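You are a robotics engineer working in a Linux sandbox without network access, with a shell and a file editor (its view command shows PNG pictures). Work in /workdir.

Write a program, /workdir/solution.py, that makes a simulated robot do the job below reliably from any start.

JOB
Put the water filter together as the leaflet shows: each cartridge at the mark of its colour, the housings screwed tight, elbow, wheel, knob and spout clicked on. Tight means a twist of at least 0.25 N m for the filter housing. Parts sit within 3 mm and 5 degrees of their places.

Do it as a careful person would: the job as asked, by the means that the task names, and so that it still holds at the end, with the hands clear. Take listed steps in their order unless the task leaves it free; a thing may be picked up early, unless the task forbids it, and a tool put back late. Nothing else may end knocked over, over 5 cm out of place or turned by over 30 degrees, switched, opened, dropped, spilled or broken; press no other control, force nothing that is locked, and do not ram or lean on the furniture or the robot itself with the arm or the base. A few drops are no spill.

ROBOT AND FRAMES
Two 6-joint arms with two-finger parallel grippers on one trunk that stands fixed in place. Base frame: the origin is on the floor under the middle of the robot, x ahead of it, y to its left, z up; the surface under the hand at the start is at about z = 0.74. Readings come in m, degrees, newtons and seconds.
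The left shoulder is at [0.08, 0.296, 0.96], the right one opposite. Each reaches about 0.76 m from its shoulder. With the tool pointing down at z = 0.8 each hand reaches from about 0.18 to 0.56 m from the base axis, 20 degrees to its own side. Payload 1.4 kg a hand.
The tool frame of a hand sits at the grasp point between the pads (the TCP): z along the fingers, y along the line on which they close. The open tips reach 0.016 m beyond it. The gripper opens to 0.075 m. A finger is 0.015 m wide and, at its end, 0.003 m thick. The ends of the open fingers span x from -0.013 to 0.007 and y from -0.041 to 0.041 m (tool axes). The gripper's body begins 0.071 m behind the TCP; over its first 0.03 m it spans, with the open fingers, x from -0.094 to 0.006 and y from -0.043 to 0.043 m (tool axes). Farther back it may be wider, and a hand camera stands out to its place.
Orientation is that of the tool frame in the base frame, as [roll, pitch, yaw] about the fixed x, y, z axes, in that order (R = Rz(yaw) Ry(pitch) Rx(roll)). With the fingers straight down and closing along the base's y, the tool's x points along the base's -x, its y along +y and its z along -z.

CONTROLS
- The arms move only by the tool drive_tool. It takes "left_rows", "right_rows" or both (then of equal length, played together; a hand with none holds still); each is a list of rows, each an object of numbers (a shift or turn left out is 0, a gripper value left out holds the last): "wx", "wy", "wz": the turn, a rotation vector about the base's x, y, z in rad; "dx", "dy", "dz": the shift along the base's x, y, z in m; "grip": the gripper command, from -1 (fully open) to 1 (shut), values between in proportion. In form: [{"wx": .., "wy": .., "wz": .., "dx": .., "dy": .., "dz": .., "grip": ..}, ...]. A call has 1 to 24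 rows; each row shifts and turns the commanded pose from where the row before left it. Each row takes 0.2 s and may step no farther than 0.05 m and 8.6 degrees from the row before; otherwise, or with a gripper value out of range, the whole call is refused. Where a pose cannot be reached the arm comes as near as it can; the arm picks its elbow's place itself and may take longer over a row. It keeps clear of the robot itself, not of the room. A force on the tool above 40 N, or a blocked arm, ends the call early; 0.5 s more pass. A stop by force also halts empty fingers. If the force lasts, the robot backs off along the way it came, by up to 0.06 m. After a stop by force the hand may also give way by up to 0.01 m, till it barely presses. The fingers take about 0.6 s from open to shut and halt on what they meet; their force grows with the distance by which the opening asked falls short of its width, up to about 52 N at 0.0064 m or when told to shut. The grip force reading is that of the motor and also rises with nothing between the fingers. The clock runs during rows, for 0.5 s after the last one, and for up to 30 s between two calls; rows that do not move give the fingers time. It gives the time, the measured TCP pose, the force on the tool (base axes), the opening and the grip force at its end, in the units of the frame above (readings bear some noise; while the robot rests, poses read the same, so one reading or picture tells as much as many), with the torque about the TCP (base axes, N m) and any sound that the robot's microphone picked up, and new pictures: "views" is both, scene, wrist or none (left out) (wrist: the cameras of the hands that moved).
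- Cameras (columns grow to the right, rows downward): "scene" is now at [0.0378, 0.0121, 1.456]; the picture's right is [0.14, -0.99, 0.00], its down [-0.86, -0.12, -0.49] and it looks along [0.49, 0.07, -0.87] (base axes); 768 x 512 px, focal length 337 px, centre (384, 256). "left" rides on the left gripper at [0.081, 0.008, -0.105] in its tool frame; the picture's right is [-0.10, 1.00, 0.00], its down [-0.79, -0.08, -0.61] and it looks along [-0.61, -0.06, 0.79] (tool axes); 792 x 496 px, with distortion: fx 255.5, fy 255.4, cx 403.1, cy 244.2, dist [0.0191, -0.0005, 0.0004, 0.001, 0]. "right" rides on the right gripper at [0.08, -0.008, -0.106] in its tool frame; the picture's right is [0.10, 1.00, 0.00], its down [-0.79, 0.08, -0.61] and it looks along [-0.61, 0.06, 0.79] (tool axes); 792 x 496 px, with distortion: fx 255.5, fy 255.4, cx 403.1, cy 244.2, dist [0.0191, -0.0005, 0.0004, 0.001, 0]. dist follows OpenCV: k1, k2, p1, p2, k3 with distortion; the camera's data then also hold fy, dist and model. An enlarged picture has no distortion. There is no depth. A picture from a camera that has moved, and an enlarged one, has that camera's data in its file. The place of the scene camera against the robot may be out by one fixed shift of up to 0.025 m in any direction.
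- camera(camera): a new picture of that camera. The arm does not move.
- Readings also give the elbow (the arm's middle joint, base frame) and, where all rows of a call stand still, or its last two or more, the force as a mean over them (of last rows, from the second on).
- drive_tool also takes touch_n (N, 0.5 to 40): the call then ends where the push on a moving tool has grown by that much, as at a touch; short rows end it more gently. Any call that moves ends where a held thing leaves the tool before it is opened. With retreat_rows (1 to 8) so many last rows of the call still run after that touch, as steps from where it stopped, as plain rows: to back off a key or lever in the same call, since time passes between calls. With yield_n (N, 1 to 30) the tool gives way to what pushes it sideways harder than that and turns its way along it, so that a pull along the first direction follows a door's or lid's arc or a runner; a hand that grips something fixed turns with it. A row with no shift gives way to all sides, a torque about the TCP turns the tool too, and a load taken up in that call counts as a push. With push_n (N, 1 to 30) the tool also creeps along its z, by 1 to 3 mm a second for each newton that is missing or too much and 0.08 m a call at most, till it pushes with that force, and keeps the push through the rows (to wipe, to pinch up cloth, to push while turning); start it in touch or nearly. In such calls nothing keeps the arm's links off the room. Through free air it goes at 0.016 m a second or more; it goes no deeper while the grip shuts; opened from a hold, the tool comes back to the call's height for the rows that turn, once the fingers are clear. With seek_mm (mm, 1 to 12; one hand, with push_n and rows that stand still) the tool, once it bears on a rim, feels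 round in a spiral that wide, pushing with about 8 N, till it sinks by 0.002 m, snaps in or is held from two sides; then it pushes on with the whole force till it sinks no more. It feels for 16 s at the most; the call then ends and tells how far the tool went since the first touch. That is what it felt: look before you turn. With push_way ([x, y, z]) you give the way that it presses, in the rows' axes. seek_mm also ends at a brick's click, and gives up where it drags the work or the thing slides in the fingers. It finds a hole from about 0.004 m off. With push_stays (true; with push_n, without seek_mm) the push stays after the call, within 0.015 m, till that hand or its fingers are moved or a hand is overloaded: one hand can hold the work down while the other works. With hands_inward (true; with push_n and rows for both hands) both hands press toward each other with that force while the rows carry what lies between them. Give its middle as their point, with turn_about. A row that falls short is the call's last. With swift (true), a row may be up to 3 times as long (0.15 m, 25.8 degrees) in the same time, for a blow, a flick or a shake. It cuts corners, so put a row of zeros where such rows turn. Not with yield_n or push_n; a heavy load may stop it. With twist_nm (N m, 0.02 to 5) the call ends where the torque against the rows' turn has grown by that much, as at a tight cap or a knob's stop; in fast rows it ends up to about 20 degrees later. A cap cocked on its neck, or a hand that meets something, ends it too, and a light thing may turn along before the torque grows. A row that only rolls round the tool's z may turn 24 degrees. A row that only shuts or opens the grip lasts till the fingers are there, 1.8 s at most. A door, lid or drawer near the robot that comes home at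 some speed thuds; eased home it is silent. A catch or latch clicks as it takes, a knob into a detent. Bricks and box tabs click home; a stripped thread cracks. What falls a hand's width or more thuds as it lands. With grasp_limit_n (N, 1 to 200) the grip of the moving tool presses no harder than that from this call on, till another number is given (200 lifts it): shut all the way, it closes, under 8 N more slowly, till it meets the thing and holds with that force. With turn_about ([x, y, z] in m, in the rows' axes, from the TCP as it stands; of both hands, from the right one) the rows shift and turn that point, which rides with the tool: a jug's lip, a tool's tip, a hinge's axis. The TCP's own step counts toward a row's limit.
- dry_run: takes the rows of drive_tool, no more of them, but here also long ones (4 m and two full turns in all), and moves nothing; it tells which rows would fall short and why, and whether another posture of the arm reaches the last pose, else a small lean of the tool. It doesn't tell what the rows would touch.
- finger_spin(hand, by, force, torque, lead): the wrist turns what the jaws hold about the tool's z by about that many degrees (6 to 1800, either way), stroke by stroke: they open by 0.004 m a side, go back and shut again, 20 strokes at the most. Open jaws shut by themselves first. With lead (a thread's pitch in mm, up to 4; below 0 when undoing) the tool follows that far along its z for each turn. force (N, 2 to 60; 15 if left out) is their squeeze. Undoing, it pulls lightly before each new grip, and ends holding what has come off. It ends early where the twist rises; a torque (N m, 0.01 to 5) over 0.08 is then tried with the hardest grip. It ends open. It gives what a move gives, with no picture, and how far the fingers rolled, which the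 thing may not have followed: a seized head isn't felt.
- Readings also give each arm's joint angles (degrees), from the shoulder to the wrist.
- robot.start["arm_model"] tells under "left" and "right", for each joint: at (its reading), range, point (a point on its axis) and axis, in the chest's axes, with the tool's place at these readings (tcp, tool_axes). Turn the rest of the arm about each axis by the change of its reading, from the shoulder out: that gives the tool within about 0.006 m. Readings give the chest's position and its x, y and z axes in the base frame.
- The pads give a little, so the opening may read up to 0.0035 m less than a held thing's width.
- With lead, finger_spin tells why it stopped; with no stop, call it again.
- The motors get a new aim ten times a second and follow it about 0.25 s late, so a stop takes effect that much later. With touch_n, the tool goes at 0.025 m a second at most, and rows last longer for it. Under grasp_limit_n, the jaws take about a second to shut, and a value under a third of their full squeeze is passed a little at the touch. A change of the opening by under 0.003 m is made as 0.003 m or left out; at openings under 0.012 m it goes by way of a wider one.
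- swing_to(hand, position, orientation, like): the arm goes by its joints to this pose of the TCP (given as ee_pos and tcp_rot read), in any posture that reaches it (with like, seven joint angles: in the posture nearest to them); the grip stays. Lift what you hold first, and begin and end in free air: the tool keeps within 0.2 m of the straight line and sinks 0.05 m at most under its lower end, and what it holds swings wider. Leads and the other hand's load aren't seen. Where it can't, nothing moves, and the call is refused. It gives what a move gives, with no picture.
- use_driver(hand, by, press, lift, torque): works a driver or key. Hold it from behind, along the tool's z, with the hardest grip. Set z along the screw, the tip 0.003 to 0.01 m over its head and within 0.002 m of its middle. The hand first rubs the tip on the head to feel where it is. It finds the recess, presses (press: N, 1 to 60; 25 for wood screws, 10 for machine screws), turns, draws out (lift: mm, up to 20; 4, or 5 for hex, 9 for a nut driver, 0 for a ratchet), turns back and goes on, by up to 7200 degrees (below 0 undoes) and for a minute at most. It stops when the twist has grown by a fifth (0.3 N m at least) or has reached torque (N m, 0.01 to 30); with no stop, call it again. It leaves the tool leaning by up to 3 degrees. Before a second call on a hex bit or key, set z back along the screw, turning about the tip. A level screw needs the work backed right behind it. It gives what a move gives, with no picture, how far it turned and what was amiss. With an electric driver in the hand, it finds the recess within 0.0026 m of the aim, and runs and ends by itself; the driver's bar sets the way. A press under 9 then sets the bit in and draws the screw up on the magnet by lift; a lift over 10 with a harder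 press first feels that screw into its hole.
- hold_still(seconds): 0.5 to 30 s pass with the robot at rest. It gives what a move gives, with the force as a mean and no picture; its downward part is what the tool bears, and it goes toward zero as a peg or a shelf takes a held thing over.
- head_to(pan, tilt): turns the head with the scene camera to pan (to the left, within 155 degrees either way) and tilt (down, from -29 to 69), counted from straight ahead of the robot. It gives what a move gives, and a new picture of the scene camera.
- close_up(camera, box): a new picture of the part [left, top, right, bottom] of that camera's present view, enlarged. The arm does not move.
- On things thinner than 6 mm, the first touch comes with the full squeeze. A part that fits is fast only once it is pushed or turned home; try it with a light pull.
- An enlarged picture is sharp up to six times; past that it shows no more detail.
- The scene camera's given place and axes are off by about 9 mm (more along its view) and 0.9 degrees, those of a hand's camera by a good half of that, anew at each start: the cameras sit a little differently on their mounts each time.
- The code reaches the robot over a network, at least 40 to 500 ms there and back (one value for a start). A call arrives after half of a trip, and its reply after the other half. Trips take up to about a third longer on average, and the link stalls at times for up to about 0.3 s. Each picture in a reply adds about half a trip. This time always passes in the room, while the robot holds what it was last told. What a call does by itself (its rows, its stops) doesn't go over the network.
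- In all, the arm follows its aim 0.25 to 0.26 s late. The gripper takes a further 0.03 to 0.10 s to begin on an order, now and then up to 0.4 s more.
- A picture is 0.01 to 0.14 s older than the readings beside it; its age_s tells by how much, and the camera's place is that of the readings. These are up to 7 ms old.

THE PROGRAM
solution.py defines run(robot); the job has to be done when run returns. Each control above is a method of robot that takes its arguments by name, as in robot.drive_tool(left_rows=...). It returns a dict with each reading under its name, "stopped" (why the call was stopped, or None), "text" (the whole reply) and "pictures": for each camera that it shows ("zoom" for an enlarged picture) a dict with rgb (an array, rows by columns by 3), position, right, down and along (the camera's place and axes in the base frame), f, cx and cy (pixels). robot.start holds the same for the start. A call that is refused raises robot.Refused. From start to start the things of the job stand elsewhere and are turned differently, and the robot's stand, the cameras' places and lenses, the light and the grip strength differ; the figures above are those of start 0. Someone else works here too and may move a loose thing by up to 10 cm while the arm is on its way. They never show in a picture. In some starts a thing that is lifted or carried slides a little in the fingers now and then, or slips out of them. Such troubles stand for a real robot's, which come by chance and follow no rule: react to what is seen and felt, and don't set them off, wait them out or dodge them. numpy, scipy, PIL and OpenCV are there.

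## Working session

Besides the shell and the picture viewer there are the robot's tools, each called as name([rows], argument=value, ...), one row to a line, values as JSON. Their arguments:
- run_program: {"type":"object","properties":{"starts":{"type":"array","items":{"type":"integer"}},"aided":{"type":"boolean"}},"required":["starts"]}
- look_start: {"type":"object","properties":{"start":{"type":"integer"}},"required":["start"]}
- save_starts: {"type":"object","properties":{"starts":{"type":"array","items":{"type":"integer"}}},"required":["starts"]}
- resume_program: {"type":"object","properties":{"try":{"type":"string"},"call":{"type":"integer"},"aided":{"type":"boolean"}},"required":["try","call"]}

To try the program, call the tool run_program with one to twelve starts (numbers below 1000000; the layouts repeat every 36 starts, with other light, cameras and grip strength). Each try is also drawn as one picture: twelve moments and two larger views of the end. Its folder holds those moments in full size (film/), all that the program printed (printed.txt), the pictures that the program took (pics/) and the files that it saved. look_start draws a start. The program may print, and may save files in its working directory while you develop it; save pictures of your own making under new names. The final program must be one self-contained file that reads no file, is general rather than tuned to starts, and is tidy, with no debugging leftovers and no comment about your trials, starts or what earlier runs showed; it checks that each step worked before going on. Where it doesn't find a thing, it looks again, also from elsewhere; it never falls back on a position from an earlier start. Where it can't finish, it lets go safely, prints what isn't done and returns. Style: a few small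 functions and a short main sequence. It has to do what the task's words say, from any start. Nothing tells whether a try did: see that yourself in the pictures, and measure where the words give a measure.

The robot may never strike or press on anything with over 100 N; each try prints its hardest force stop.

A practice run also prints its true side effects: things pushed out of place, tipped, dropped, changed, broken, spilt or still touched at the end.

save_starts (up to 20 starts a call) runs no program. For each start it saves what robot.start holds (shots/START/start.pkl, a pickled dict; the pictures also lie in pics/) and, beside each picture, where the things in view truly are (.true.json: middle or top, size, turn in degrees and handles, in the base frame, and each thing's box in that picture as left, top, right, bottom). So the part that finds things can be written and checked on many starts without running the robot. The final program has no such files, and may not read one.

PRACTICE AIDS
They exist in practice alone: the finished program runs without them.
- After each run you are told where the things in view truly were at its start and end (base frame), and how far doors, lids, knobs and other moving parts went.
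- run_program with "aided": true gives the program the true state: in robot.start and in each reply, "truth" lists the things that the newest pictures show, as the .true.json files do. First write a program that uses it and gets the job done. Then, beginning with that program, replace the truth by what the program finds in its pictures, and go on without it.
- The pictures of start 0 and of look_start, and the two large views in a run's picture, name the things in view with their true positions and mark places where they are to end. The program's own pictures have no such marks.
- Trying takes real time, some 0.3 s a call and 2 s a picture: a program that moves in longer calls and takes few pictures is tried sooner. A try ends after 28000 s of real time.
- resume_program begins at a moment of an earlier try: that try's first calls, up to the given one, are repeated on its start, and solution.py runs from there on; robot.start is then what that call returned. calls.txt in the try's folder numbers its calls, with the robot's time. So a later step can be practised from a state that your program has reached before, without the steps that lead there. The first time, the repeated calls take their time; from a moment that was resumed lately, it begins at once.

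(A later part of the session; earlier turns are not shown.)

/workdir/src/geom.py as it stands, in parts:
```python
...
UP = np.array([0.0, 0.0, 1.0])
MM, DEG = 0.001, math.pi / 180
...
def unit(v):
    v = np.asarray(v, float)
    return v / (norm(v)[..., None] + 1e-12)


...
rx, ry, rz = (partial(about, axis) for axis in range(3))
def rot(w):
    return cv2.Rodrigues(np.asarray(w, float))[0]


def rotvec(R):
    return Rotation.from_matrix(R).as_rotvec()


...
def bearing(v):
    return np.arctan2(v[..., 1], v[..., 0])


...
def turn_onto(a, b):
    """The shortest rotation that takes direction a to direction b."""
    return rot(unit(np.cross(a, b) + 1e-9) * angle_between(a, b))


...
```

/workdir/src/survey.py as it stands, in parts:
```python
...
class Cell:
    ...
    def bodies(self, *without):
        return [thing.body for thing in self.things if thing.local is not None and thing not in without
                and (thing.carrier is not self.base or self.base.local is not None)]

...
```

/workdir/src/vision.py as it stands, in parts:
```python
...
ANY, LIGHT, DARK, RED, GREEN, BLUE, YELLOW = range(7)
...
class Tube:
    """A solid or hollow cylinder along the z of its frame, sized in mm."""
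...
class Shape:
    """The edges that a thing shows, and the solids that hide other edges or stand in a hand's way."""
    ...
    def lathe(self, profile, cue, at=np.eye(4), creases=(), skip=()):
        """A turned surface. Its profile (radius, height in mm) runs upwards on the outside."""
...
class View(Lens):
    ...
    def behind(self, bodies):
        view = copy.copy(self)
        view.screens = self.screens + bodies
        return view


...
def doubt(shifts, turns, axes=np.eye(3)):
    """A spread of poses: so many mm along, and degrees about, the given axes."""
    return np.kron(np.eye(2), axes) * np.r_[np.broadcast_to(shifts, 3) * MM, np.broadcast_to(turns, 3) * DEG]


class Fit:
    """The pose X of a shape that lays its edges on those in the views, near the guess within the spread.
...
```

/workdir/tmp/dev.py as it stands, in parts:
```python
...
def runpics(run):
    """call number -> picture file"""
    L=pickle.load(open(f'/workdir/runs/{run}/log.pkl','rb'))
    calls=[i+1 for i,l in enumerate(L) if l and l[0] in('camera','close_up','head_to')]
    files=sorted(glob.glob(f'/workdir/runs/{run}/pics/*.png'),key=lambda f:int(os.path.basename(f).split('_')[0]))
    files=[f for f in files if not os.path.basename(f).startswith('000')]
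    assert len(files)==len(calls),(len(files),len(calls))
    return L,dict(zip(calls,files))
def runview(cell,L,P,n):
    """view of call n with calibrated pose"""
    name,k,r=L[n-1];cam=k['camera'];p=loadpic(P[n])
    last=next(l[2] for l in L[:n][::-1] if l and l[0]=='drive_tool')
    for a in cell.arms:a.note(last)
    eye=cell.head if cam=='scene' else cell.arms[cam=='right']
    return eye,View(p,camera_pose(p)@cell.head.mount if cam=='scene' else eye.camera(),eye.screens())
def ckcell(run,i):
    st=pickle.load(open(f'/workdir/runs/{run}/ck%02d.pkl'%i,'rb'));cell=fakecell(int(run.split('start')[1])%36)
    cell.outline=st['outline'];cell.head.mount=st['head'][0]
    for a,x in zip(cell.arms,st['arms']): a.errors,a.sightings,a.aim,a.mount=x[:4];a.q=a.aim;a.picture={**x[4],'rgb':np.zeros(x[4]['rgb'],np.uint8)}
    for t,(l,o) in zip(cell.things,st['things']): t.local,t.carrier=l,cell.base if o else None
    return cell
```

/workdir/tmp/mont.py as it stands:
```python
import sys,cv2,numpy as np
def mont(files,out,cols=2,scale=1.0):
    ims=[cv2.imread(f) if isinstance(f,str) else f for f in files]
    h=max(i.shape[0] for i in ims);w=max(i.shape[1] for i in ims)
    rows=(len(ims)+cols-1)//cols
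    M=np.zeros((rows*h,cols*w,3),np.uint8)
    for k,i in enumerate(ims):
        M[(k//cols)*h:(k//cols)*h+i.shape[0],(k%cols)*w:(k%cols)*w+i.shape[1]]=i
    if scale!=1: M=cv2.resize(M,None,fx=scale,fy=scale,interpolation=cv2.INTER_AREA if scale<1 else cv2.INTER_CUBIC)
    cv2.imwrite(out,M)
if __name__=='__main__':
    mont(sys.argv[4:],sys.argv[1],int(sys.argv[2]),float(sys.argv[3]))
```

```bash
cd /workdir && cat tmp/dev.py | head -120; cat exp/full.py; cat mk.sh; ls exp; cat exp/devhooks.py 2>/dev/null | head -120
```

```text
import json,pickle,glob,sys,time,os
for f in ('geom','vision','parts','arm','survey','plan','work','job'):
    if os.path.exists(f'/workdir/src/{f}.py'): exec(compile(open(f'/workdir/src/{f}.py').read(),f,'exec'))
sys.path.insert(0,'/workdir/tmp')
from mont import mont
np.set_printoptions(precision=2,suppress=True,linewidth=200)
def loadpic(f):
    p=json.load(open(f.replace('.png','.json')));p['rgb']=cv2.imread(f)[:,:,::-1].copy();return p
def loadview(f):
    p=loadpic(f);return View(p,camera_pose(p))
def draw(view,shape,X,im=None,k=1):
    t=Trace(view,shape,X,X[:3,3],gap=5)
    if im is None:
        im=view.rgb[:,:,::-1].copy()
        if k!=1: im=cv2.resize(im,None,fx=k,fy=k,interpolation=cv2.INTER_CUBIC)
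    o,c=t.match(2)
    for uv,oo,cc in zip(t.uv,o,c):
        cv2.circle(im,tuple((((uv+0.5)*k-0.5)*8).round().astype(int)),8,(0,255,0) if abs(oo)<1.3 and cc>.3 else (0,0,255),-1,cv2.LINE_AA,3)
    return im
from scipy.spatial import cKDTree
def bundle(maker,D,keys,views,Xs,iters=8,spread=doubt(8,2.5),reaches=None,guess=None,sig=2.0):
    D=dict(D);Xs=list(Xs);guess=guess or list(Xs)
    for it in range(iters):
        reach=(reaches or [12,10,8,6,4,3,2,2,2,2,2,2])[it]
        S=maker(D);Ss=[maker({**D,k:D[k]+0.01}) for k in keys]
        H=np.eye(len(keys))/sig**2;g=np.zeros(len(keys));keep=[];res=[]
        for i,v in enumerate(views):
            piv=Xs[i][:3,3]
            t=Trace(v,S,Xs[i],piv);o,c=t.match(reach)
            Jd=np.zeros((len(o),len(keys)))
            for j,s in enumerate(Ss):
                t2=Trace(v,s,Xs[i],piv)
                d,ix=cKDTree(np.c_[t2.points,t2.normal*1e-3]).query(np.c_[t.points,t.normal*1e-3])
                Jd[:,j]=np.where(d<1e-4,((t2.uv[ix]-t.uv)*t.normal).sum(1)/0.01,0)
            w=c/(1+(o/(0.5*reach))**2)**2
            P=np.linalg.inv(spread@spread.T)
            A=t.J.T@(t.J*w[:,None])+P;Bm=t.J.T@(Jd*w[:,None]);b=t.J.T@(w*o)-P@step_between(guess[i],Xs[i],piv)
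            Ai=np.linalg.inv(A)
            H+=Jd.T@(Jd*w[:,None])-Bm.T@Ai@Bm;g+=Jd.T@(w*o)-Bm.T@Ai@b
            keep.append((Ai,Bm,b,piv));res.append(np.mean((abs(o)<1)&(c>.3)))
        dd=np.linalg.solve(H,g)
        for j,k in enumerate(keys):D[k]+=dd[j]
        for i,(Ai,Bm,b,piv) in enumerate(keep): Xs[i]=nudged(Xs[i],Ai@(b-Bm@dd),piv)
    sd=np.sqrt(np.diag(np.linalg.inv(H)))
    print('share',np.array(res));print(', '.join('%s=%.2f(%.2f)'%(k,D[k],s) for k,s in zip(keys,sd)))
    return D,Xs
class Fake:
    def __init__(s,n): s.start=pickle.load(open(f'/workdir/shots/{n}/start.pkl','rb'))
def fakecell(n,run=None):
    cell=Cell(Fake(n))
    if run:
        th,ar=pickle.load(open(f'/workdir/runs/{run}/cell.pkl','rb'))[:2]
        for t,(_,X) in zip(cell.things,th): t.local=X
    for arm in cell.arms:
        arm.q=arm.aim=arm.joints(pose(tool_axes(1.4*SIDE[arm.name]),(0.12,0.58*SIDE[arm.name],1.0)))
    return cell

def truthcell(n):
    cell=fakecell(n);th={}
    for c in ('scene','left','right'):
        for t in json.load(open(f'/workdir/shots/{n}/pics/000_{c}.true.json'))['things']: th[(t['name'],tuple(t['centre']))]=t
    names={'filter base':[cell.base],'sealing ring':list(cell.rings),'sediment cartridge':cell.cartridges[:1],'carbon cartridge':cell.cartridges[1:2],'mineral cartridge':cell.cartridges[2:],
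      'filter housing':list(cell.housings),'inlet elbow':[cell.elbow],'month wheel':[cell.wheel],'flow knob':[cell.knob],'swan neck spout':[cell.spout],'seal rest':[cell.rest],'spout block':[cell.block],'water filter leaflet':[cell.leaflet]}
    for (name,c),t in th.items():
        x=names[name].pop(0);k=x.kind;yaw=t['yaw']*DEG;c=np.array(c)
        if k is SPOUT:
            d=rz(yaw-math.pi/2)[:,0];x.local=pose(rz(yaw-math.pi/2),(c-0.0415*d)*[1,1,0]+UP*TABLE)@shift(-1.3,0,4)@pose(ry(4*DEG));continue
        if k is LEAFLET: x.local=pose(rz(yaw),c*[1,1,0]+UP*TABLE)@shift(0,-96,0);continue
        if t['tilt']>45 and k is ELBOW:
            lie=k.lies[1];assert lie[2,1]<-.9;R=rz(yaw+math.pi)
        elif t['tilt']>45:
            lie=k.lies[1];R=rz(yaw-bearing(lie[:3,2]))
        else: lie=k.lies[0];R=rz(yaw)
        x.local=pose(R,c*[1,1,0]+UP*(TABLE+(0.014 if k is RING else 0)))@lie
    if cell.block.local is None and cell.spout.local is not None: cell.block.local=pose(p=cell.spout.X[:3,3]*[1,1,0]+UP*TABLE)
    if cell.leaflet.local is None: cell.leaflet.local=pose(rz(-math.pi/2),cell.base.X[:3,3]+[0.17,0,0])
    cell.outline=ConvexHull([(0.21,0.74),(0.21,-0.57),(0.93,0.74),(0.93,-0.57)]).equations
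    return cell

def loadcell(run,name='cell.pkl'):
    cell=fakecell(int(run.split('start')[1])%36);th,ar,cell.outline=pickle.load(open(f'/workdir/runs/{run}/{name}','rb'))
    for t,(_,X) in zip(cell.things,th): t.local=X
    for a,x in zip(cell.arms,ar): a.errors,a.q,a.width,a.mount=x;a.aim=a.q
    return cell
def desc(T):
    h = np.cross(T[:3, 1], UP)
    return 'h%.0f l%.0f' % (bearing(h) / DEG, math.atan2(T[:3, 2] @ unit(h), -T[2, 2]) / DEG)
import re
def runpics(run):
    """call number -> picture file"""
    L=pickle.load(open(f'/workdir/runs/{run}/log.pkl','rb'))
    calls=[i+1 for i,l in enumerate(L) if l and l[0] in('camera','close_up','head_to')]
    files=sorted(glob.glob(f'/workdir/runs/{run}/pics/*.png'),key=lambda f:int(os.path.basename(f).split('_')[0]))
    files=[f for f in files if not os.path.basename(f).startswith('000')]
    assert len(files)==len(calls),(len(files),len(calls))
    return L,dict(zip(calls,files))
def runview(cell,L,P,n):
    """view of call n with calibrated pose"""
    name,k,r=L[n-1];cam=k['camera'];p=loadpic(P[n])
    last=next(l[2] for l in L[:n][::-1] if l and l[0]=='drive_tool')
    for a in cell.arms:a.note(last)
    eye=cell.head if cam=='scene' else cell.arms[cam=='right']
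    return eye,View(p,camera_pose(p)@cell.head.mount if cam=='scene' else eye.camera(),eye.screens())
def ckcell(run,i):
    st=pickle.load(open(f'/workdir/runs/{run}/ck%02d.pkl'%i,'rb'));cell=fakecell(int(run.split('start')[1])%36)
    cell.outline=st['outline'];cell.head.mount=st['head'][0]
    for a,x in zip(cell.arms,st['arms']): a.errors,a.sightings,a.aim,a.mount=x[:4];a.q=a.aim;a.picture={**x[4],'rgb':np.zeros(x[4]['rgb'],np.uint8)}
    for t,(l,o) in zip(cell.things,st['things']): t.local,t.carrier=l,cell.base if o else None
    return cell


def run(robot):
    cell, todo, first = resume(robot)
    try:
        if cell is None:
            cell = Cell(robot)
            DEV['draw'] = False
            for arm in cell.arms:
                persist(cell, calibrate, arm)
            persist(cell, survey, cell)
            read_marks(cell)
            DEV['draw'] = True
            todo = [(i, cell.things.index(s[1])) for i, s in enumerate(steps(cell))]
        plan = steps(cell)
        for i, j in todo[first:]:
            checkpoint(cell, todo, i)
            say('=== STEP', i, cell.things[j].kind.name)
            persist(cell, mount, plan[i][0], cell.things[j], plan[i][2])
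    except Setback as trouble:
        print(f"Stopped: {trouble}.")
    with suppress(Setback):
        persist(cell, stand_back, cell)
    undone = [thing.kind.name for thing in cell.things if thing.kind.grips and not thing.fast]
    print("Not mounted: " + ", ".join(undone) if undone else "The water filter is put together.", 'setbacks', DEV.get('setbacks', 0))
    if cell.base.local is not None:
        snap(cell.head, apply(cell.base.X, lattice((-.2, .2), (-.06, .06), (0, .2))), 'end')
#!/bin/bash
# mk.sh [exp file]: dev build
cd /workdir; cat src/{geom,vision,parts,arm,survey,plan,work,job}.py $1 exp/devhooks.py > solution.py; python -m py_compile solution.py; python tmp/names.py solution.py; date
devhooks.py
e1.py
e10.py
e11.py
e12.py
e2.py
e20.py
e21.py
e3.py
e4.py
e5.py
e6.py
e7.py
e8.py
e9.py
full.py
rob0.py
spout.py
tail.py


# ---- dev hooks
import sys, time, pickle, traceback
np.set_printoptions(precision=2, suppress=True, linewidth=220)
LOG, FITS, DEV = [], [], dict(n=0, draw=True, t=0.0, truth={})
_log = open('log.txt', 'w')
def say(*a):
    print('[%d %.0fs]' % (len(LOG), DEV['t']), *a, file=_log, flush=True)
def true_turn():
    t = DEV.get('yaws', {})
    return 'TRUE %s' % {k[-5:]: (round((t[k] - t['filter base'] + 180) % 360 - 180, 1), DEV['tilts'][k]) for k in t if k[-5:] in ('elbow', 'spout') and 'filter base' in t}
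def desc(T):
    h = np.cross(T[:3, 1], UP)
    return 'h%.0f l%.0f' % (bearing(h) / DEG, math.atan2(T[:3, 2] @ unit(h), -T[2, 2]) / DEG)
def state(arm, thing, seat, tag=''):
    X = inv(thing.cell.base.X) @ thing.X
    say(tag, 'off', (X - seat)[:3, 3] / MM, 'tilt', rotvec(X[:3, :3] @ seat[:3, :3].T) / DEG, 'F', arm.force, 'M', arm.torque, 'w %.1f' % (arm.width / MM))
def snap(eye, points, name, border=0.03):
    v = eye.zoom(np.atleast_2d(points), border, 0.1 * MM); cv2.imwrite('f%04d_%s.jpg' % (len(LOG), name), v.rgb[:, :, ::-1]); return v
def snap_whole(*eyes):
    DEV['setbacks'] = DEV.get('setbacks', 0) + 1
    for eye in eyes: cv2.imwrite('f%04d_whole_%s.jpg' % (len(LOG), eye.name), eye.whole().rgb[:, :, ::-1])
def checkpoint(cell, todo, i):
    meta = lambda p: {**p, 'rgb': p['rgb'].shape}
    owner = lambda t: None if t.carrier is None else 'base'
    st = dict(things=[(t.local, owner(t)) for t in cell.things], fast=[t.fast for t in cell.things], todo=todo, i=i, outline=cell.outline, order=[cell.things.index(c) for c in cell.cartridges],
              arms=[(a.errors, a.sightings, a.aim, a.mount, meta(a.picture)) for a in cell.arms], head=(cell.head.mount, meta(cell.head.picture)), n=len(LOG), t=DEV['t'])
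    pickle.dump(st, open('ck%02d.pkl' % i, 'wb')); say('checkpoint', i, 'call', len(LOG))
def resume(robot):
    if not robot.start['time_s']: return None, None, 0
    st = pickle.load(open('/workdir/resume.pkl', 'rb')); assert abs(st['t'] - robot.start['time_s']) < 0.5, (st['t'], robot.start['time_s'])
    full = lambda p: {**p, 'rgb': np.zeros(p['rgb'], np.uint8)}
    robot.start = dict(robot.start, pictures=dict(left=full(st['arms'][0][4]), right=full(st['arms'][1][4]), scene=full(st['head'][1])))
    cell = Cell(robot); cell.outline = st['outline']; cell.head.mount, cell.head.level_known = st['head'][0], True
    for a, x in zip(cell.arms, st['arms']): a.errors, a.sightings, a.aim, a.mount = x[:4]
    for t, (local, owner) in zip(cell.things, st['things']): t.local, t.carrier = local, cell.base if owner else None
    for t, f in zip(cell.things, st['fast']): t.fast = f
    cell.cartridges = [cell.things[k] for k in st['order']]; LOG.extend([None] * st['n']); DEV['t'] = st['t']
    return cell, st['todo'], st['i']
def start_no():
    import os, re
    say(os.getcwd()); return int(re.findall(r'\d+', os.getcwd())[-1])
def ready(robot, arms=(0, 1)):
    cell = Cell(robot); d = DEV['draw']; DEV['draw'] = False
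    for arm in cell.arms: park(arm, (Shape(box((150, 900), (-800, 800), (0, 920))), np.eye(4)))
    survey(cell)
    for i in arms: calibrate(cell.arms[i]); park(cell.arms[i])
    dumpcell('ready.pkl'); DEV['draw'] = d; return cell
class Recorder:
    def __init__(s, r):
        s._r, s.start, s.Refused = r, r.start, r.Refused; s._truth(r.start)
    def _truth(s, r):
        t = r.get('truth')
        if t:
            DEV['truth'] = t
            for x in (t['things'] if isinstance(t, dict) else t): DEV.setdefault('yaws', {})[x['name']] = x.get('yaw'); DEV.setdefault('tilts', {})[x['name']] = x.get('tilt')
    def __getattr__(s, name):
        def call(**k):
            r = getattr(s._r, name)(**k)
            LOG.append((name, k, {a: b for a, b in r.items() if a != 'pictures'}))
            DEV['t'] = r.get('time_s') or DEV['t']; s._truth(r)
            extra = [k for k in r if not k.startswith(('left', 'right', 'chest', 'head')) and k not in ('stops so far', 'stopped', 'text', 'time_s', 'pictures', 'truth')]
            if name not in ('camera','close_up','head_to') and (r.get('stopped') or extra): say('  !!', name, r.get('stopped'), {k: r[k] for k in extra if not k.startswith('stopped')})
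            return r
        return call
def overlay(view, shape, X, name):
    im = view.rgb[:, :, ::-1].copy()
    t = Trace(view, shape, X, X[:3, 3], gap=5); o, c = t.match(2)
    for uv, oo, cc in zip(t.uv, o, c):
        cv2.circle(im, tuple((uv * 8).round().astype(int)), 8, (0, 255, 0) if abs(oo) < 1.3 and cc > .3 else (0, 0, 255), -1, cv2.LINE_AA, 3)
    cv2.putText(im, name, (5, 20), 0, .7, (0, 255, 255), 2)
    cv2.imwrite('f%04d_%s.jpg' % (len(LOG), name.split()[0]), im)
_Fit = Fit.__init__
def _fit(self, shape, guess, views, pivot, spread, rough=True):
    _Fit(self, shape, guess, views, pivot, spread, rough)
    self.shape, self.views, self.guess = shape, views, guess
Fit.__init__ = _fit
def report(fit, name):
    if fit is None: return say(name, 'no fit')
    s = step_between(fit.guess, fit.X, fit.pivot)
    say('  fit', name, 'share %.2f n %d' % (fit.share, fit.count), 'at', fit.X[:3, 3] / MM, 'step', s[:3] / MM, s[3:] / DEG, 'sd', np.sqrt(np.diag(fit.covariance))[:3] / MM)
    if DEV.get('keep'): FITS.append((name, [(v.picture, v.T) for v in fit.views], fit.X, fit.share))
    if DEV['draw'] and not (name.startswith('strayed') and fit.share > 0.6): overlay(fit.views[0], fit.shape, fit.X, '%s %.2f' % (name.replace(' ', '_'), fit.share))
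_find = Cell.find
def _find2(self, thing, eye, view):
    t = time.process_time(); fit = _find(self, thing, eye, view); report(fit, 'find ' + thing.kind.name); return fit
Cell.find = _find2
_sight = Arm.sight
def _sight2(self, fit, *a, **k):
    _sight(self, fit, *a, **k); report(fit, 'sight ' + self.name)
Arm.sight = _sight2
_cfit = Cell.fit
def _cfit2(self, thing, *a, **k):
    fit = _cfit(self, thing, *a, **k)
    if sys._getframe(1).f_code.co_name not in ('<genexpr>', '<listcomp>', 'find'): report(fit, sys._getframe(1).f_code.co_name + ' ' + thing.kind.name)
    return fit
Cell.fit = _cfit2
_cinit = Cell.__init__
def _cinit2(self, robot):
    _cinit(self, robot); DEV['cell'] = self
Cell.__init__ = _cinit2
def dumpcell(name='cell.pkl'):
    c = DEV['cell']
    pickle.dump(([(t.kind.name, None if t.local is None else t.X) for t in c.things], [(a.errors, a.q, a.width, a.mount) for a in c.arms], c.outline), open(name, 'wb'))
_run = run
def run(robot):
    try: _run(Recorder(robot))
    except Exception:
        say(traceback.format_exc()); print(traceback.format_exc()[-600:])
    if 'cell' in DEV: dumpcell()
    if FITS: pickle.dump(FITS, open('fits.pkl', 'wb'))
    pickle.dump(LOG, open('log.pkl', 'wb')); say('cpu', time.process_time())
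```

```bash
cd /workdir && cat > tmp/t91.py <<'EOF'
exec(open('tmp/dev.py').read())
import subprocess
num=lambda s:[float(x) for x in re.findall(r'-?\d+\.?\d*',s)]
rows=[]
for d in sorted(glob.glob('runs/0[23]*_start*')):
    if not os.path.exists(d+'/cell.pkl') or not os.path.exists(d+'/log.txt'): continue
    th=pickle.load(open(d+'/cell.pkl','rb'))[0]
    if th[0][1] is None: continue
    B=th[0][1][:3,:3]
    last={}
    lines=[l for l in open(d+'/log.txt') if '  fit' not in l]
    for k,l in enumerate(lines):
        if 'take ring' in l: last={'y':num(l.split('[')[2])[1],'arm':l.split()[4]}
        if 'bring True' in l and 'y' in last: last['hl']=num(l.split('bring True')[1])[:2]
        if 'hovers' in l and 'y' in last: last['hov']=num(l.split('hovers')[1])[:3]
        if 'inspected' in l and 'hov' in last:
            v=num(l.split('inspected')[1]); n=rot(np.radians(v[3:6]))[:,2]
            H=rz(last['hl'][0]*DEG).T@B; s=np.array([1,np.sign(last['y']),1])
            hang=v[2]>4
            nxt=[]
            for m in lines[k+1:]:
                if 'STEP' in m: break
                if 'pushed' in m: nxt.append('p%.0f'%num(m.split('pushed')[1])[2])
                if 'inspected' in m: nxt.append('z%.0f'%num(m.split('inspected')[1])[2])
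                if 'SETBACK' in m: nxt.append('S')
            rows.append((hang,last['hl'][1],*(H@last['hov']*s),*(H@v[:3]*s),bearing(-(H@n*s))/DEG,math.acos(n[2])/DEG))
            if hang: print(d[5:],last['arm'],'lean %2.0f'%last['hl'][1],'hover',H@last['hov']*s,'landed',H@v[:3]*s,'high side %.0f tilt %.0f'%rows[-1][-2:],' '.join(nxt[:10]))
            last={}
r=np.array(rows);print(len(r),r[:,0].mean())
for h in (0,1): print(h,r[r[:,0]==h].mean(0),r[r[:,0]==h].std(0))
for lo,hi in((-1,5),(5,35),(35,60)):
    m=(r[:,1]>lo)&(r[:,1]<=hi);print(lo,hi,m.sum(),r[m,0].mean())
EOF
python tmp/t91.py
```

```text
Traceback (most recent call last):
  File "/workdir/tmp/t91.py", line 13, in <module>
    if 'take ring' in l: last={'y':num(l.split('[')[2])[1],'arm':l.split()[4]}
                                       ~~~~~~~~~~~~^^^
IndexError: list index out of range
```

```bash
cd /workdir && sed -i "s/if 'take ring' in l: last=/if 'take ring' in l and l.count('[')>1: last=/" tmp/t91.py && python tmp/t91.py
```

```text
030_start217 left lean 30 hover [-0.43  0.18  0.42] landed [-0.65  0.18 10.45] high side 166 tilt 18 p6 z1
030_start218 left lean 40 hover [-0.43  0.31 -0.6 ] landed [-0.28  0.06  9.06] high side -16 tilt 15 p9 z9 p14 z1
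030_start218 left lean  0 hover [-0.35  0.02 -1.12] landed [-0.53  0.07  9.12] high side -149 tilt 14 p4 z1
030_start219 right lean 40 hover [0.48 0.21 1.01] landed [-1.33  0.44  8.8 ] high side 112 tilt 12 p3 z1
030_start220 left lean -0 hover [ 0.07 -0.36  0.3 ] landed [-0.36  0.36  8.93] high side 94 tilt 13 p-1 z3
030_start220 left lean  0 hover [ 0.55  0.38 -0.22] landed [-0.16  0.15 10.24] high side -149 tilt 17 p16 z9 p18 z9 p3 z1
030_start220 left lean  0 hover [ 0.51 -0.02 -0.77] landed [-0.23  0.16  9.51] high side 150 tilt 16 p12 z9 p-1 z1
032_start226 left lean -0 hover [-0.35  0.37 -0.64] landed [-0.59 -0.    9.28] high side -168 tilt 13 p3 z1
032_start227 left lean 30 hover [0.74 0.15 0.8 ] landed [-1.22  0.22  9.48] high side 165 tilt 13 p12 z10 p4 z1
032_start227 left lean 30 hover [-0.61  0.1  -0.49] landed [-0.94  0.32  9.47] high side 76 tilt 14 p3 z1
032_start228 left lean 40 hover [ 0.34 -0.28  0.97] landed [-0.81 -0.02 10.27] high side 163 tilt 18 p3 z1
032_start228 left lean 40 hover [ 0.12  0.66 -0.64] landed [-1.39  0.05  9.17] high side -172 tilt 12 p10 z1
032_start229 right lean 40 hover [-0.35  0.16 -1.08] landed [-1.3   0.19  9.92] high side -114 tilt 15 p2 z1
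032_start235 right lean  0 hover [0.56 0.15 0.03] landed [-0.56 -0.08  9.45] high side -131 tilt 15 p15 z9 p3 z1
034_start240 left lean  0 hover [ 0.64 -0.31 -0.01] landed [-0.32  0.33  9.23] high side 82 tilt 14 p6 z1
034_start241 left lean -0 hover [ 0.69 -0.2   0.98] landed [ 0.12 -0.24 10.1 ] high side 146 tilt 18 p3 z1
034_start242 left lean 40 hover [ 0.29  0.63 -1.12] landed [-0.4  -0.16  8.65] high side -66 tilt 13 p3 z1
034_start243 left lean 20 hover [-0.26  0.03  0.64] landed [-0.57  0.31  9.87] high side -118 tilt 16 p12 z10 p3 z1
034_start244 left lean -0 hover [ 0.31  0.07 -0.88] landed [-0.13 -0.05 10.06] high side 180 tilt 17 p16 z1
034_start247 left lean 30 hover [ 0.59  0.05 -0.83] landed [-0.47  0.23 10.07] high side -141 tilt 18 p4 z1
034_start248 left lean 40 hover [-0.09  0.75 -0.83] landed [-0.99  0.59 10.33] high side -104 tilt 18 S z19 S S S S S S
034_start248 left lean 40 hover [-0.17 -0.24  0.48] landed [-0.27 -2.07 18.91] high side -145 tilt 4 S S S S S S
034_start249 left lean 40 hover [-1.12  0.13 -1.53] landed [-1.12  0.01 10.34] high side 75 tilt 18 p13 z13 p1 z13 p-1 z13 S p3 z13 p2
100 0.23
0 [ 0.   17.29 -0.02 -0.04 -0.19 -0.58  0.17  1.15  0.3   0.84] [ 0.   16.69  0.43  0.4   0.87  0.65  0.53  0.49 54.66  0.32]
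1 [ 1.   21.74  0.07  0.13 -0.22 -0.63  0.05 10.03 -2.82 14.89] [  0.    18.09   0.49   0.29   0.77   0.42   0.49   1.97 131.75   2.98]
-1 5 42 0.21428571428571427
5 35 32 0.15625
35 60 24 0.375
```

```bash
cd /workdir && python - <<'EOF'
import json
for n in (0,5,32):
  for t in json.load(open(f'shots/{n}/pics/000_scene.true.json'))['things']:
    if 'ring' in t['name'] or 'rest' in t['name']: print(t)
EOF
cat src/vision.py
```

```text
{'name': 'sealing ring', 'centre': [0.361, 0.284, 0.756], 'size': [0.058, 0.058, 0.004], 'yaw': -88.0, 'tilt': 0, 'foot_top_z': [0.754, 0.758], 'box': [281, 253, 308, 277]}
{'name': 'sealing ring', 'centre': [0.363, 0.194, 0.756], 'size': [0.058, 0.058, 0.004], 'yaw': -88.0, 'tilt': 0, 'foot_top_z': [0.754, 0.758], 'box': [320, 256, 346, 281]}
{'name': 'sealing ring', 'centre': [0.366, 0.104, 0.756], 'size': [0.058, 0.058, 0.004], 'yaw': -88.0, 'tilt': 0, 'foot_top_z': [0.754, 0.758], 'box': [359, 260, 385, 284]}
{'name': 'seal rest', 'centre': [0.363, 0.194, 0.747], 'size': [0.27, 0.044, 0.014], 'yaw': -88.0, 'tilt': 0, 'foot_top_z': [0.74, 0.754], 'box': [274, 257, 393, 285]}
{'name': 'sealing ring', 'centre': [0.407, 0.125, 0.756], 'size': [0.058, 0.058, 0.004], 'yaw': -92.0, 'tilt': 0, 'foot_top_z': [0.754, 0.758], 'box': [282, 299, 310, 324]}
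{'name': 'sealing ring', 'centre': [0.404, 0.035, 0.756], 'size': [0.058, 0.058, 0.004], 'yaw': -92.0, 'tilt': 0, 'foot_top_z': [0.754, 0.758], 'box': [324, 296, 351, 321]}
{'name': 'sealing ring', 'centre': [0.4, -0.055, 0.756], 'size': [0.058, 0.058, 0.004], 'yaw': -92.0, 'tilt': 0, 'foot_top_z': [0.754, 0.758], 'box': [364, 292, 391, 317]}
{'name': 'seal rest', 'centre': [0.404, 0.035, 0.747], 'size': [0.27, 0.044, 0.014], 'yaw': -92.0, 'tilt': 0, 'foot_top_z': [0.74, 0.754], 'box': [275, 297, 399, 325]}
{'name': 'sealing ring', 'centre': [0.469, 0.072, 0.756], 'size': [0.058, 0.058, 0.004], 'yaw': -84.0, 'tilt': 0, 'foot_top_z': [0.754, 0.758], 'box': [349, 245, 375, 268]}
{'name': 'sealing ring', 'centre': [0.478, -0.017, 0.756], 'size': [0.058, 0.058, 0.004], 'yaw': -84.0, 'tilt': 0, 'foot_top_z': [0.754, 0.758], 'box': [388, 242, 413, 265]}
{'name': 'sealing ring', 'centre': [0.487, -0.107, 0.756], 'size': [0.058, 0.058, 0.004], 'yaw': -84.0, 'tilt': 0, 'foot_top_z': [0.754, 0.758], 'box': [426, 240, 452, 263]}
{'name': 'seal rest', 'centre': [0.478, -0.017, 0.747], 'size': [0.27, 0.044, 0.014], 'yaw': -84.0, 'tilt': 0, 'foot_top_z': [0.74, 0.754], 'box': [342, 245, 459, 269]}


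# ---------------------------------------------------------------- shapes

# An edge's cue is the mix of log colours that is higher on the thing's side of it; ANY takes every contrast.
ANY, LIGHT, DARK, RED, GREEN, BLUE, YELLOW = range(7)
CUES = np.array([[0, 0, 0], [0.6, 0.3, 0.1], [-0.33, -0.34, -0.33], [1, -1, 0], [-0.6, 1.2, -0.6],
                 [-1, 0, 0.7], [1, 0, -1]], np.float32)


class Tube:
    """A solid or hollow cylinder along the z of its frame, sized in mm."""

    def __init__(self, z0, z1, outer, inner=0.0, at=np.eye(4)):
        self.back, (self.z0, self.z1, self.outer, self.inner) = inv(at), np.array([z0, z1, outer, inner]) * MM
        heights = np.linspace(self.z0, self.z1, 2 + int((z1 - z0) / 20))
        rim = rz(circle(12 if outer > 5 else 4))[..., 0] * self.outer
        self.corners = apply(at, np.vstack([rim + z * UP for z in heights]))

    def hides(self, points, eye):
        p = apply(self.back, points)
        d = apply(self.back, eye) - p
        dz = np.where(np.abs(d[:, 2]) < 1e-9, 1e-9, d[:, 2])
        t = np.sort([(self.z0 + 0.3 * MM - p[:, 2]) / dz, (self.z1 - 0.3 * MM - p[:, 2]) / dz], axis=0).clip(0, 1)
        a, b, c = (d[:, :2] ** 2).sum(1) + 1e-12, (p[:, :2] * d[:, :2]).sum(1), (p[:, :2] ** 2).sum(1)

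        def within(r):
            root = np.sqrt(np.maximum(b * b - a * (c - r * r), 0))
            return np.maximum(np.minimum((root - b) / a, t[1]) - np.maximum((-root - b) / a, t[0]), 0)

        hollow = within(self.inner + 0.3 * MM) if self.inner else 0
        return within(self.outer - 0.3 * MM) - hollow > 1e-5

    def distance(self, points):
        p = apply(self.back, points)
        r = np.hypot(p[:, 0], p[:, 1])
        a = np.maximum(r - self.outer, (self.inner or -1) - r)
        b = np.maximum(self.z0 - p[:, 2], p[:, 2] - self.z1)
        return np.hypot(np.maximum(a, 0), np.maximum(b, 0)) + np.minimum(np.maximum(a, b), 0)


class Block:
    """The convex hull of some points given in mm."""

    def __init__(self, corners):
        self.corners = np.array(corners, float) * MM
        self.planes = np.unique(ConvexHull(self.corners).equations.round(6), axis=0)

    def hides(self, points, eye):
        start = points @ self.planes[:, :3].T + self.planes[:, 3]
        rate = self.planes[:, :3] @ eye + self.planes[:, 3] - start
        t = -start / np.where(np.abs(rate) < 1e-12, 1e-12, rate)
        return np.where(rate < 0, t, 0).max(1) + 1e-4 < np.where(rate >= 0, t, 1).min(1).clip(max=1)

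    def distance(self, points):
        return (points @ self.planes[:, :3].T + self.planes[:, 3]).max(1)


def lattice(xs, ys, zs):
    return np.stack(np.meshgrid(xs, ys, zs), -1).reshape(-1, 3)


def box(xs, ys, zs):
    return Block(lattice(xs, ys, zs))


class Shape:
    """The edges that a thing shows, and the solids that hide other edges or stand in a hand's way."""

    def __init__(self, *solids):
        self.rims, self.walls, self.lines, self.solids = [], [], [], list(solids)

    def lathe(self, profile, cue, at=np.eye(4), creases=(), skip=()):
        """A turned surface. Its profile (radius, height in mm) runs upwards on the outside."""
        p = np.array(profile, float) * MM
        normals = unit(np.diff(p, axis=0)[:, ::-1] * [1, -1])
        for i, n in enumerate(normals):
            if n[0] > 0.5 and norm(p[i + 1] - p[i]) > 2.5 * MM:
                self.walls.append((at, p[i], p[i + 1], n, cue))
            if i and i not in skip:
                self.rims.append((at, p[i], normals[i - 1], n, cue, dict(creases).get(i)))
        return self

    def band(self, radius, height, side, cue):
        """A change of colour round a cylinder; the cue's colour lies above it (side 1) or below (-1)."""
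        self.rims.append((np.eye(4), np.array([radius, height]) * MM, np.array([1, side * 1e-3]), np.array([1.0, 0]), None, cue))
        return self

    def line(self, a, b, out, cue, faces=None, rounding=0.0):
        """A straight edge; with two face normals it shows only as an outline."""
        self.lines.append((np.array(a) * MM, np.array(b) * MM, unit(out), cue, faces, rounding * MM))
        return self

    def frame(self, middle, half, inset, cue, side=None, rounding=0.0):
        """The sides of a level rectangle; with side 1 or -1 they are the top or bottom edges of a slab."""
        for out in rz(circle(4))[..., 0]:
            way = np.cross(UP, out)
            at, way = middle + out * (np.abs(out[:2]) @ half), way * (np.abs(way[:2]) @ half - inset)
            self.line(at - way, at + way, out + UP * (side or 0), cue, side and (out, UP * side), rounding)
        return self

    def corners(self):
        return np.vstack([solid.corners for solid in self.solids])

    def edges(self, eye, pitch):
        """Points about `pitch` (rad) apart on the edges seen from the eye: place, tangent, outward, cue."""
        found = [np.zeros((0, 10))]

        def add(at, p, tangent, out, cue):
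            rows = np.empty((len(p), 10))
            rows[:, :3], rows[:, 9] = apply(at, p), cue
            rows[:, 3:6], rows[:, 6:9] = tangent @ at[:3, :3].T, out @ at[:3, :3].T
            found.append(rows)

        def spread(a, b, e):
            n = int(min(60, max(2, norm(unit(a - e) - unit(b - e)) / pitch)))
            return a + (b - a) * ((np.arange(n) + 0.7) / (n + 0.4))[:, None]

        for at, (r, z), n0, n1, cue, crease in self.rims:
            e = apply(inv(at), eye)
            radial = rz(circle(int(min(90, max(10, 5.5 * r / norm(e - z * UP) / pitch)))))[..., 0]
            p, tangent = radial * r + z * UP, radial[:, [1, 0, 2]] * [-1, 1, 0]
            sight = unit(e - p)
            f0, f1 = [(sight * radial).sum(1) * n[0] + sight[:, 2] * n[1] for n in (n0, n1)]
            if cue is not None and n0[0] * n1[1] - n0[1] * n1[0] > 0:
                k = f0 * f1 < 0
                add(at, p[k], tangent[k], radial[k] * (n0 + n1)[0] + UP * (n0 + n1)[1], cue)
            if crease is not None:
                k = np.minimum(f0, f1) > 0.1
                add(at, p[k], tangent[k], radial[k] * (n1 - n0)[0] + UP * (n1 - n0)[1], crease)
        for at, (r0, z0), (r1, z1), n, cue in self.walls:
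            e = apply(inv(at), eye)
            c = (n[0] * r0 - n[1] * (e[2] - z0)) / (n[0] * math.hypot(e[0], e[1]) + 1e-9)
            for t in (bearing(e) + math.acos(c), bearing(e) - math.acos(c)) if abs(c) < 1 else ():
                radial = np.array([math.cos(t), math.sin(t), 0])
                a, b = radial * r0 + z0 * UP, radial * r1 + z1 * UP
                add(at, spread(a, b, e), unit(b - a), radial, cue)
        for a, b, out, cue, faces, rounding in self.lines:
            if faces is None or (faces[0] @ (eye - a)) * (faces[1] @ (eye - a)) < 0:
                n = unit(np.cross(b - a, eye - a)) if rounding else out
                add(np.eye(4), spread(a, b, eye) + n * np.sign(n @ out) * rounding, unit(b - a), out, cue)
        return np.vstack(found)


def hidden(bodies, points, eye):
    """Which points the bodies, a shape and its pose each, hide from the eye."""
    mask = np.zeros(len(points), bool)
    for shape, T in bodies:
        back = inv(T)
        p, e = apply(back, points), apply(back, eye)
        for solid in shape.solids:
            mask |= solid.hides(p, e)
    return mask


def gaps(bodies, points, reach=0.11):
    """The distance of each point from the nearest body, up to the reach."""
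    flat = points.reshape(-1, 3)
    gap = np.full(len(flat), reach)
    for shape, T in bodies:
        corners = apply(T, shape.corners())
        near = np.flatnonzero(((flat > corners.min(0) - reach) & (flat < corners.max(0) + reach)).all(1))
        if len(near):
            p = apply(inv(T), flat[near])
            gap[near] = np.min([gap[near]] + [solid.distance(p) for solid in shape.solids], 0)
    return gap.reshape(points.shape[:-1])


# ---------------------------------------------------------------- fitting shapes to pictures


def camera_pose(picture):
    R = np.array([picture["right"], picture["down"], picture["along"]]).T
    return pose(Rotation.from_matrix(R).as_matrix(), picture["position"])


class Lens:
    """A camera at a pose."""

    def __init__(self, picture, T):
        self.T, self.eye = T, T[:3, 3]
        self.f = np.array([picture["f"], picture.get("fy", picture["f"])])
        self.centre = np.array([picture["cx"], picture["cy"]]) - 0.5
        self.dist = picture.get("dist", [0] * 4)[:4]
        self.size = np.array(picture["rgb"].shape[1::-1])

    def pixels(self, points):
        p = (np.asarray(points) - self.eye) @ self.T[:3, :3]
        x, y = np.moveaxis(p[..., :2] / np.maximum(p[..., 2:], 1e-4), -1, 0).clip(-3, 3)
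        k1, k2, p1, p2 = self.dist
        r = x * x + y * y
        k = 1 + k1 * r + k2 * r * r
        return np.stack([x * k + 2 * p1 * x * y + p2 * (r + 2 * x * x),
                         y * k + p1 * (r + 2 * y * y) + 2 * p2 * x * y], -1) * self.f + self.centre

    def shows(self, points, border=4):
        uv = self.pixels(points)
        return ((uv > border) & (uv < self.size - 1 - border)).all(-1)


class View(Lens):
    """A picture, and the bodies that hid things when it was taken."""

    def __init__(self, picture, T, screens=()):
        super().__init__(picture, T)
        self.picture, self.rgb, self.screens = picture, picture["rgb"], list(screens)
        self.log = np.log(cv2.GaussianBlur(self.rgb.astype(np.float32), (0, 0), 0.9) + 12)

    def behind(self, bodies):
        view = copy.copy(self)
        view.screens = self.screens + bodies
        return view


def sample(image, uv):
    uv = np.asarray(uv, np.float32)
    return cv2.remap(image, uv[..., 0], uv[..., 1], cv2.INTER_LINEAR, borderMode=cv2.BORDER_REPLICATE)


class Trace:
    """The visible edge points of a shape in a view, and how they move when the shape does."""

    def __init__(self, view, shape, X, pivot, gap=6):
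        e = shape.edges(apply(inv(X), view.eye), gap / view.f[0])
        p = apply(X, e[:, :3])
        keep = view.shows(p)
        keep[keep] = ~hidden([(shape, X)] + view.screens, p[keep], view.eye)
        e, p = e[keep], p[keep]
        self.view, self.points, self.cue, self.uv = view, p, e[:, 9].astype(int), view.pixels(p)
        slope = np.stack([view.pixels(p + d) - self.uv for d in np.eye(3) * 1e-5], -1) / 1e-5
        along, out = [np.einsum("nij,nj->ni", slope, e[:, k:k + 3] @ X[:3, :3].T) for k in (3, 6)]
        normal = unit(along[:, ::-1] * [1, -1])
        self.normal = normal * np.where((normal * out).sum(1) < 0, -1, 1)[:, None]
        self.motion = np.concatenate([slope, np.cross((p - pivot)[:, None], slope)], -1)
        self.J = np.einsum("ni,nij->nj", self.normal, self.motion)

    def match(self, reach):
        """For each point the offset (px) of the best edge along its normal, and how clear that edge is."""
        n = len(self.uv)
        if n == 0:
            return np.zeros(0), np.zeros(0)
        s = np.arange(-math.ceil(reach) - 2, math.ceil(reach) + 2.1, 0.5)
        line = self.uv[:, None] + self.normal[:, None] * s[:, None]
        aside = self.normal[:, None, ::-1] * [1, -1]
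        colours = sum(sample(self.view.log, line + aside * k) for k in (-1.5, 0, 1.5)) / 3
        step, s = colours[:, :-4] - colours[:, 4:], s[2:-2]
        strength = np.where(self.cue[:, None] == ANY, norm(step) * 0.6, np.einsum("nsc,nc->ns", step, CUES[self.cue]))
        a, b, c = strength[:, :-2], strength[:, 1:-1], strength[:, 2:]
        clear = np.where((b >= a) & (b > c), np.maximum(b, 0) ** 2 / (b * b + 0.06 ** 2), 0)
        rank = clear * np.maximum(b, 0) ** 0.3 * np.exp(-(s[1:-1] / reach) ** 2)
        best = np.arange(n), rank.argmax(1)
        a, b, c = a[best], b[best], c[best]
        return s[1:-1][best[1]] + (0.25 * (a - c) / np.minimum(a - 2 * b + c, -1e-9)).clip(-0.5, 0.5), clear[best]


def edge_maps(view, kinds, low, high, scale):
    """For each (cue, direction in eighths of a turn) how clear such an edge is at each place of a shrunk crop."""
    crop = cv2.resize(view.log[low[1]:high[1], low[0]:high[0]], None, fx=scale, fy=scale, interpolation=cv2.INTER_AREA)
    gx, gy = [cv2.Sobel(crop, cv2.CV_32F, *d, scale=0.25) for d in ((1, 0), (0, 1))]
    maps = []
    for cue, k in kinds:
        c, s = math.cos(k * math.pi / 4), math.sin(k * math.pi / 4)
        if cue == ANY:
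            across, along = [norm(g) * np.float32(0.6) for g in (gx * c + gy * s, gy * c - gx * s)]
        else:
            x, y = gx @ CUES[cue], gy @ CUES[cue]
            across, along = x * c + y * s, np.abs(y * c - x * s)
        g = np.maximum(across - along * 0.8, 0) ** 2
        maps.append(g / (g + 0.06 ** 2))
    return maps


def search(trace, spread):
    """The step, within about three times the spread, that lays the trace best on edges, and how well it does."""
    rng = np.random.default_rng(0)
    pick = rng.permutation(len(trace.uv))[:220]
    uv, motion = trace.uv[pick], trace.motion[pick] @ spread
    sway = np.median(np.sqrt((motion ** 2).sum((1, 2))))
    scale = min(1.0, max(7 / sway, 70 / np.ptp(uv, axis=0).max().clip(1)))
    low = np.maximum(uv.min(0) - 3 * sway - 8, 0).astype(int)
    high = np.minimum(uv.max(0) + 3 * sway + 8, trace.view.size).astype(int)
    way = np.round(bearing(-trace.normal[pick]) * 4 / math.pi).astype(int) % 8
    kinds, which = np.unique(np.c_[trace.cue[pick], way], axis=0, return_inverse=True)
    maps = edge_maps(trace.view, kinds, low, high, scale)
    uv, motion = (uv - low + 0.5) * scale, (motion * scale).reshape(-1, 6)
    tries, noise = rng.normal(size=(2500, 6)) * 1.2, 0.45
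    for width in (7, 5, 3, 3, 1):
        disc = cv2.getStructuringElement(cv2.MORPH_ELLIPSE, (width, width))
        soft = np.array([cv2.GaussianBlur(cv2.dilate(m, disc), (0, 0), 0.3 * width + 0.5) for m in maps])
        at = (uv + (tries @ motion.T).reshape(len(tries), -1, 2)).astype(np.int32)
        score = soft[which.ravel(), at[..., 1].clip(0, soft.shape[1] - 1), at[..., 0].clip(0, soft.shape[2] - 1)].mean(1)
        best = tries[np.argsort(0.004 * (tries ** 2).sum(1) - score)[:40]]
        tries = np.vstack([best, best.repeat(30, 0) + rng.normal(size=(1200, 6)) * noise])
        noise *= 0.55
    return spread @ best[0], score.max()


def doubt(shifts, turns, axes=np.eye(3)):
    """A spread of poses: so many mm along, and degrees about, the given axes."""
    return np.kron(np.eye(2), axes) * np.r_[np.broadcast_to(shifts, 3) * MM, np.broadcast_to(turns, 3) * DEG]


class Fit:
    """The pose X of a shape that lays its edges on those in the views, near the guess within the spread.

    Its share is the part of the edge points that found an edge in the first view.
    """

    def __init__(self, shape, guess, views, pivot, spread, rough=True):
        self.X, self.pivot, self.share, self.count = guess, pivot, 0.0, 0
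        self.covariance = spread @ spread.T
        prior = np.diag([0.0] * 6 + [1 / (0.1 * MM) ** 2])
        prior[:6, :6] = inv(self.covariance)
        X, step = guess, np.zeros(7)
        for reach in (8, 5, 3, 2, 2):
            traces = [Trace(view, shape, X, pivot) for view in views]
            if len(traces[0].uv) < 12:
                return
            if reach == 8 and rough:
                X = nudged(X, search(traces[0], spread)[0], pivot)
                continue
            offset, clear = np.concatenate([t.match(reach) for t in traces], axis=1)
            # The seventh unknown is by how much all edges lie further out than drawn.
            J = np.vstack([np.c_[t.J, t.view.f[0] / norm(t.points - t.view.eye)] for t in traces])
            away, step[:6] = np.r_[step_between(guess, X, pivot), 0], 0
            for tolerance in (0.6 * reach, 0.4 * reach, 0.3 * reach):
                weight = 0.3 * clear / (1 + ((offset - J @ step) / tolerance) ** 2) ** 2
                covariance = inv(J.T @ (J * weight[:, None]) + prior)
                step = covariance @ (J.T @ (weight * offset) - prior @ away)
            X = nudged(X, step[:6], pivot)
        self.X, self.covariance, self.count = X, covariance[:6, :6], len(traces[0].uv)
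        met = (np.abs(offset - J @ step) < np.hypot(1.3, 0.35 * MM * J[:, 6])) & (clear > 0.3)
        self.share = float(met[:self.count].mean())
```

```bash
cd /workdir && df -h /workdir | tail -1; du -sh runs; cat > tmp/t92.py <<'EOF'
exec(open('tmp/dev.py').read())
num=lambda s:[float(x) for x in re.findall(r'-?\d+\.?\d*',s)]
data=[]
for d in sorted(glob.glob('runs/03[24]_start*')):
    run=d[5:]
    if not os.path.exists(d+'/pics'): continue
    try: L,P=runpics(run)
    except Exception as e: print(run,e); continue
    step=None
    for l in open(d+'/log.txt'):
        if '=== STEP' in l: step=int(l.split()[4]); first=True
        if 'inspected' in l and first and step<3:
            first=False
            v=num(l.split('inspected')[1]); n=int(num(l)[0])
            if v[2]>4 or not os.path.exists(d+'/ck%02d.pkl'%(step+1)): continue
            cell=ckcell(run,step+1)
            eye,view=runview(cell,L,P,n); eye2,view2=runview(cell,L,P,n-1)
            st=pickle.load(open(d+'/ck%02d.pkl'%(step+1),'rb')); ring=cell.things[st['todo'][step][1]]
            data.append((cell,ring,view,view2))
    if len(data)>=36: break
print(len(data))
def model(ri,ro,h): return Shape(Tube(0,h,ro-0.2,ri)).lathe([(ri,h),(ri,0),(ro,0),(ro,h),(ri,h),(ri,0)],RED)
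for m in ((25.3,29.5,3.5),(25.3,29.5,4),(25.3,29.6,4),(25.4,29.6,3.7),(25.5,29.7,3.5),(25.1,29.3,4),(25,29,4)):
    S=model(*m);r=[]
    for cell,ring,view,view2 in data:
        X=ring.X; f=Fit(S,X,[view.behind(cell.bodies(ring))],X[:3,3],doubt(2,4))
        s=unit((X[:3,3]-view.eye)*[1,1,0]); o=(f.X-X)[:3,3]/MM
        r.append((o@s,o@np.cross(UP,s),o[2],f.share,rotvec(turn_onto(UP,f.X[:3,2]))@np.cross(UP,s)/DEG))
    r=np.array(r);print(m,r.mean(0),r.std(0))
EOF
python tmp/t92.py
```

```text
/dev/vda        252G   15G   67G  19% /
13G	runs
37
(25.3, 29.5, 3.5) [-0.49  0.    0.95  0.86 -0.78] [0.54 0.57 0.2  0.04 0.25]
(25.3, 29.5, 4) [-0.39  0.    0.51  0.83 -0.91] [0.52 0.56 0.2  0.05 0.36]
(25.3, 29.6, 4) [-0.12 -0.    0.09  0.81 -1.02] [0.51 0.57 0.19 0.05 0.32]
(25.4, 29.6, 3.7) [-0.15  0.    0.29  0.86 -0.69] [0.52 0.57 0.28 0.04 0.26]
(25.5, 29.7, 3.5) [ 0.21  0.   -0.15  0.87 -0.62] [0.51 0.57 0.33 0.04 0.2 ]
(25.1, 29.3, 4) [-1.04 -0.    1.53  0.81 -1.17] [0.55 0.56 0.29 0.05 0.32]
(25, 29, 4) [-1.82 -0.    2.81  0.83 -1.17] [0.66 0.55 0.45 0.04 0.35]
```

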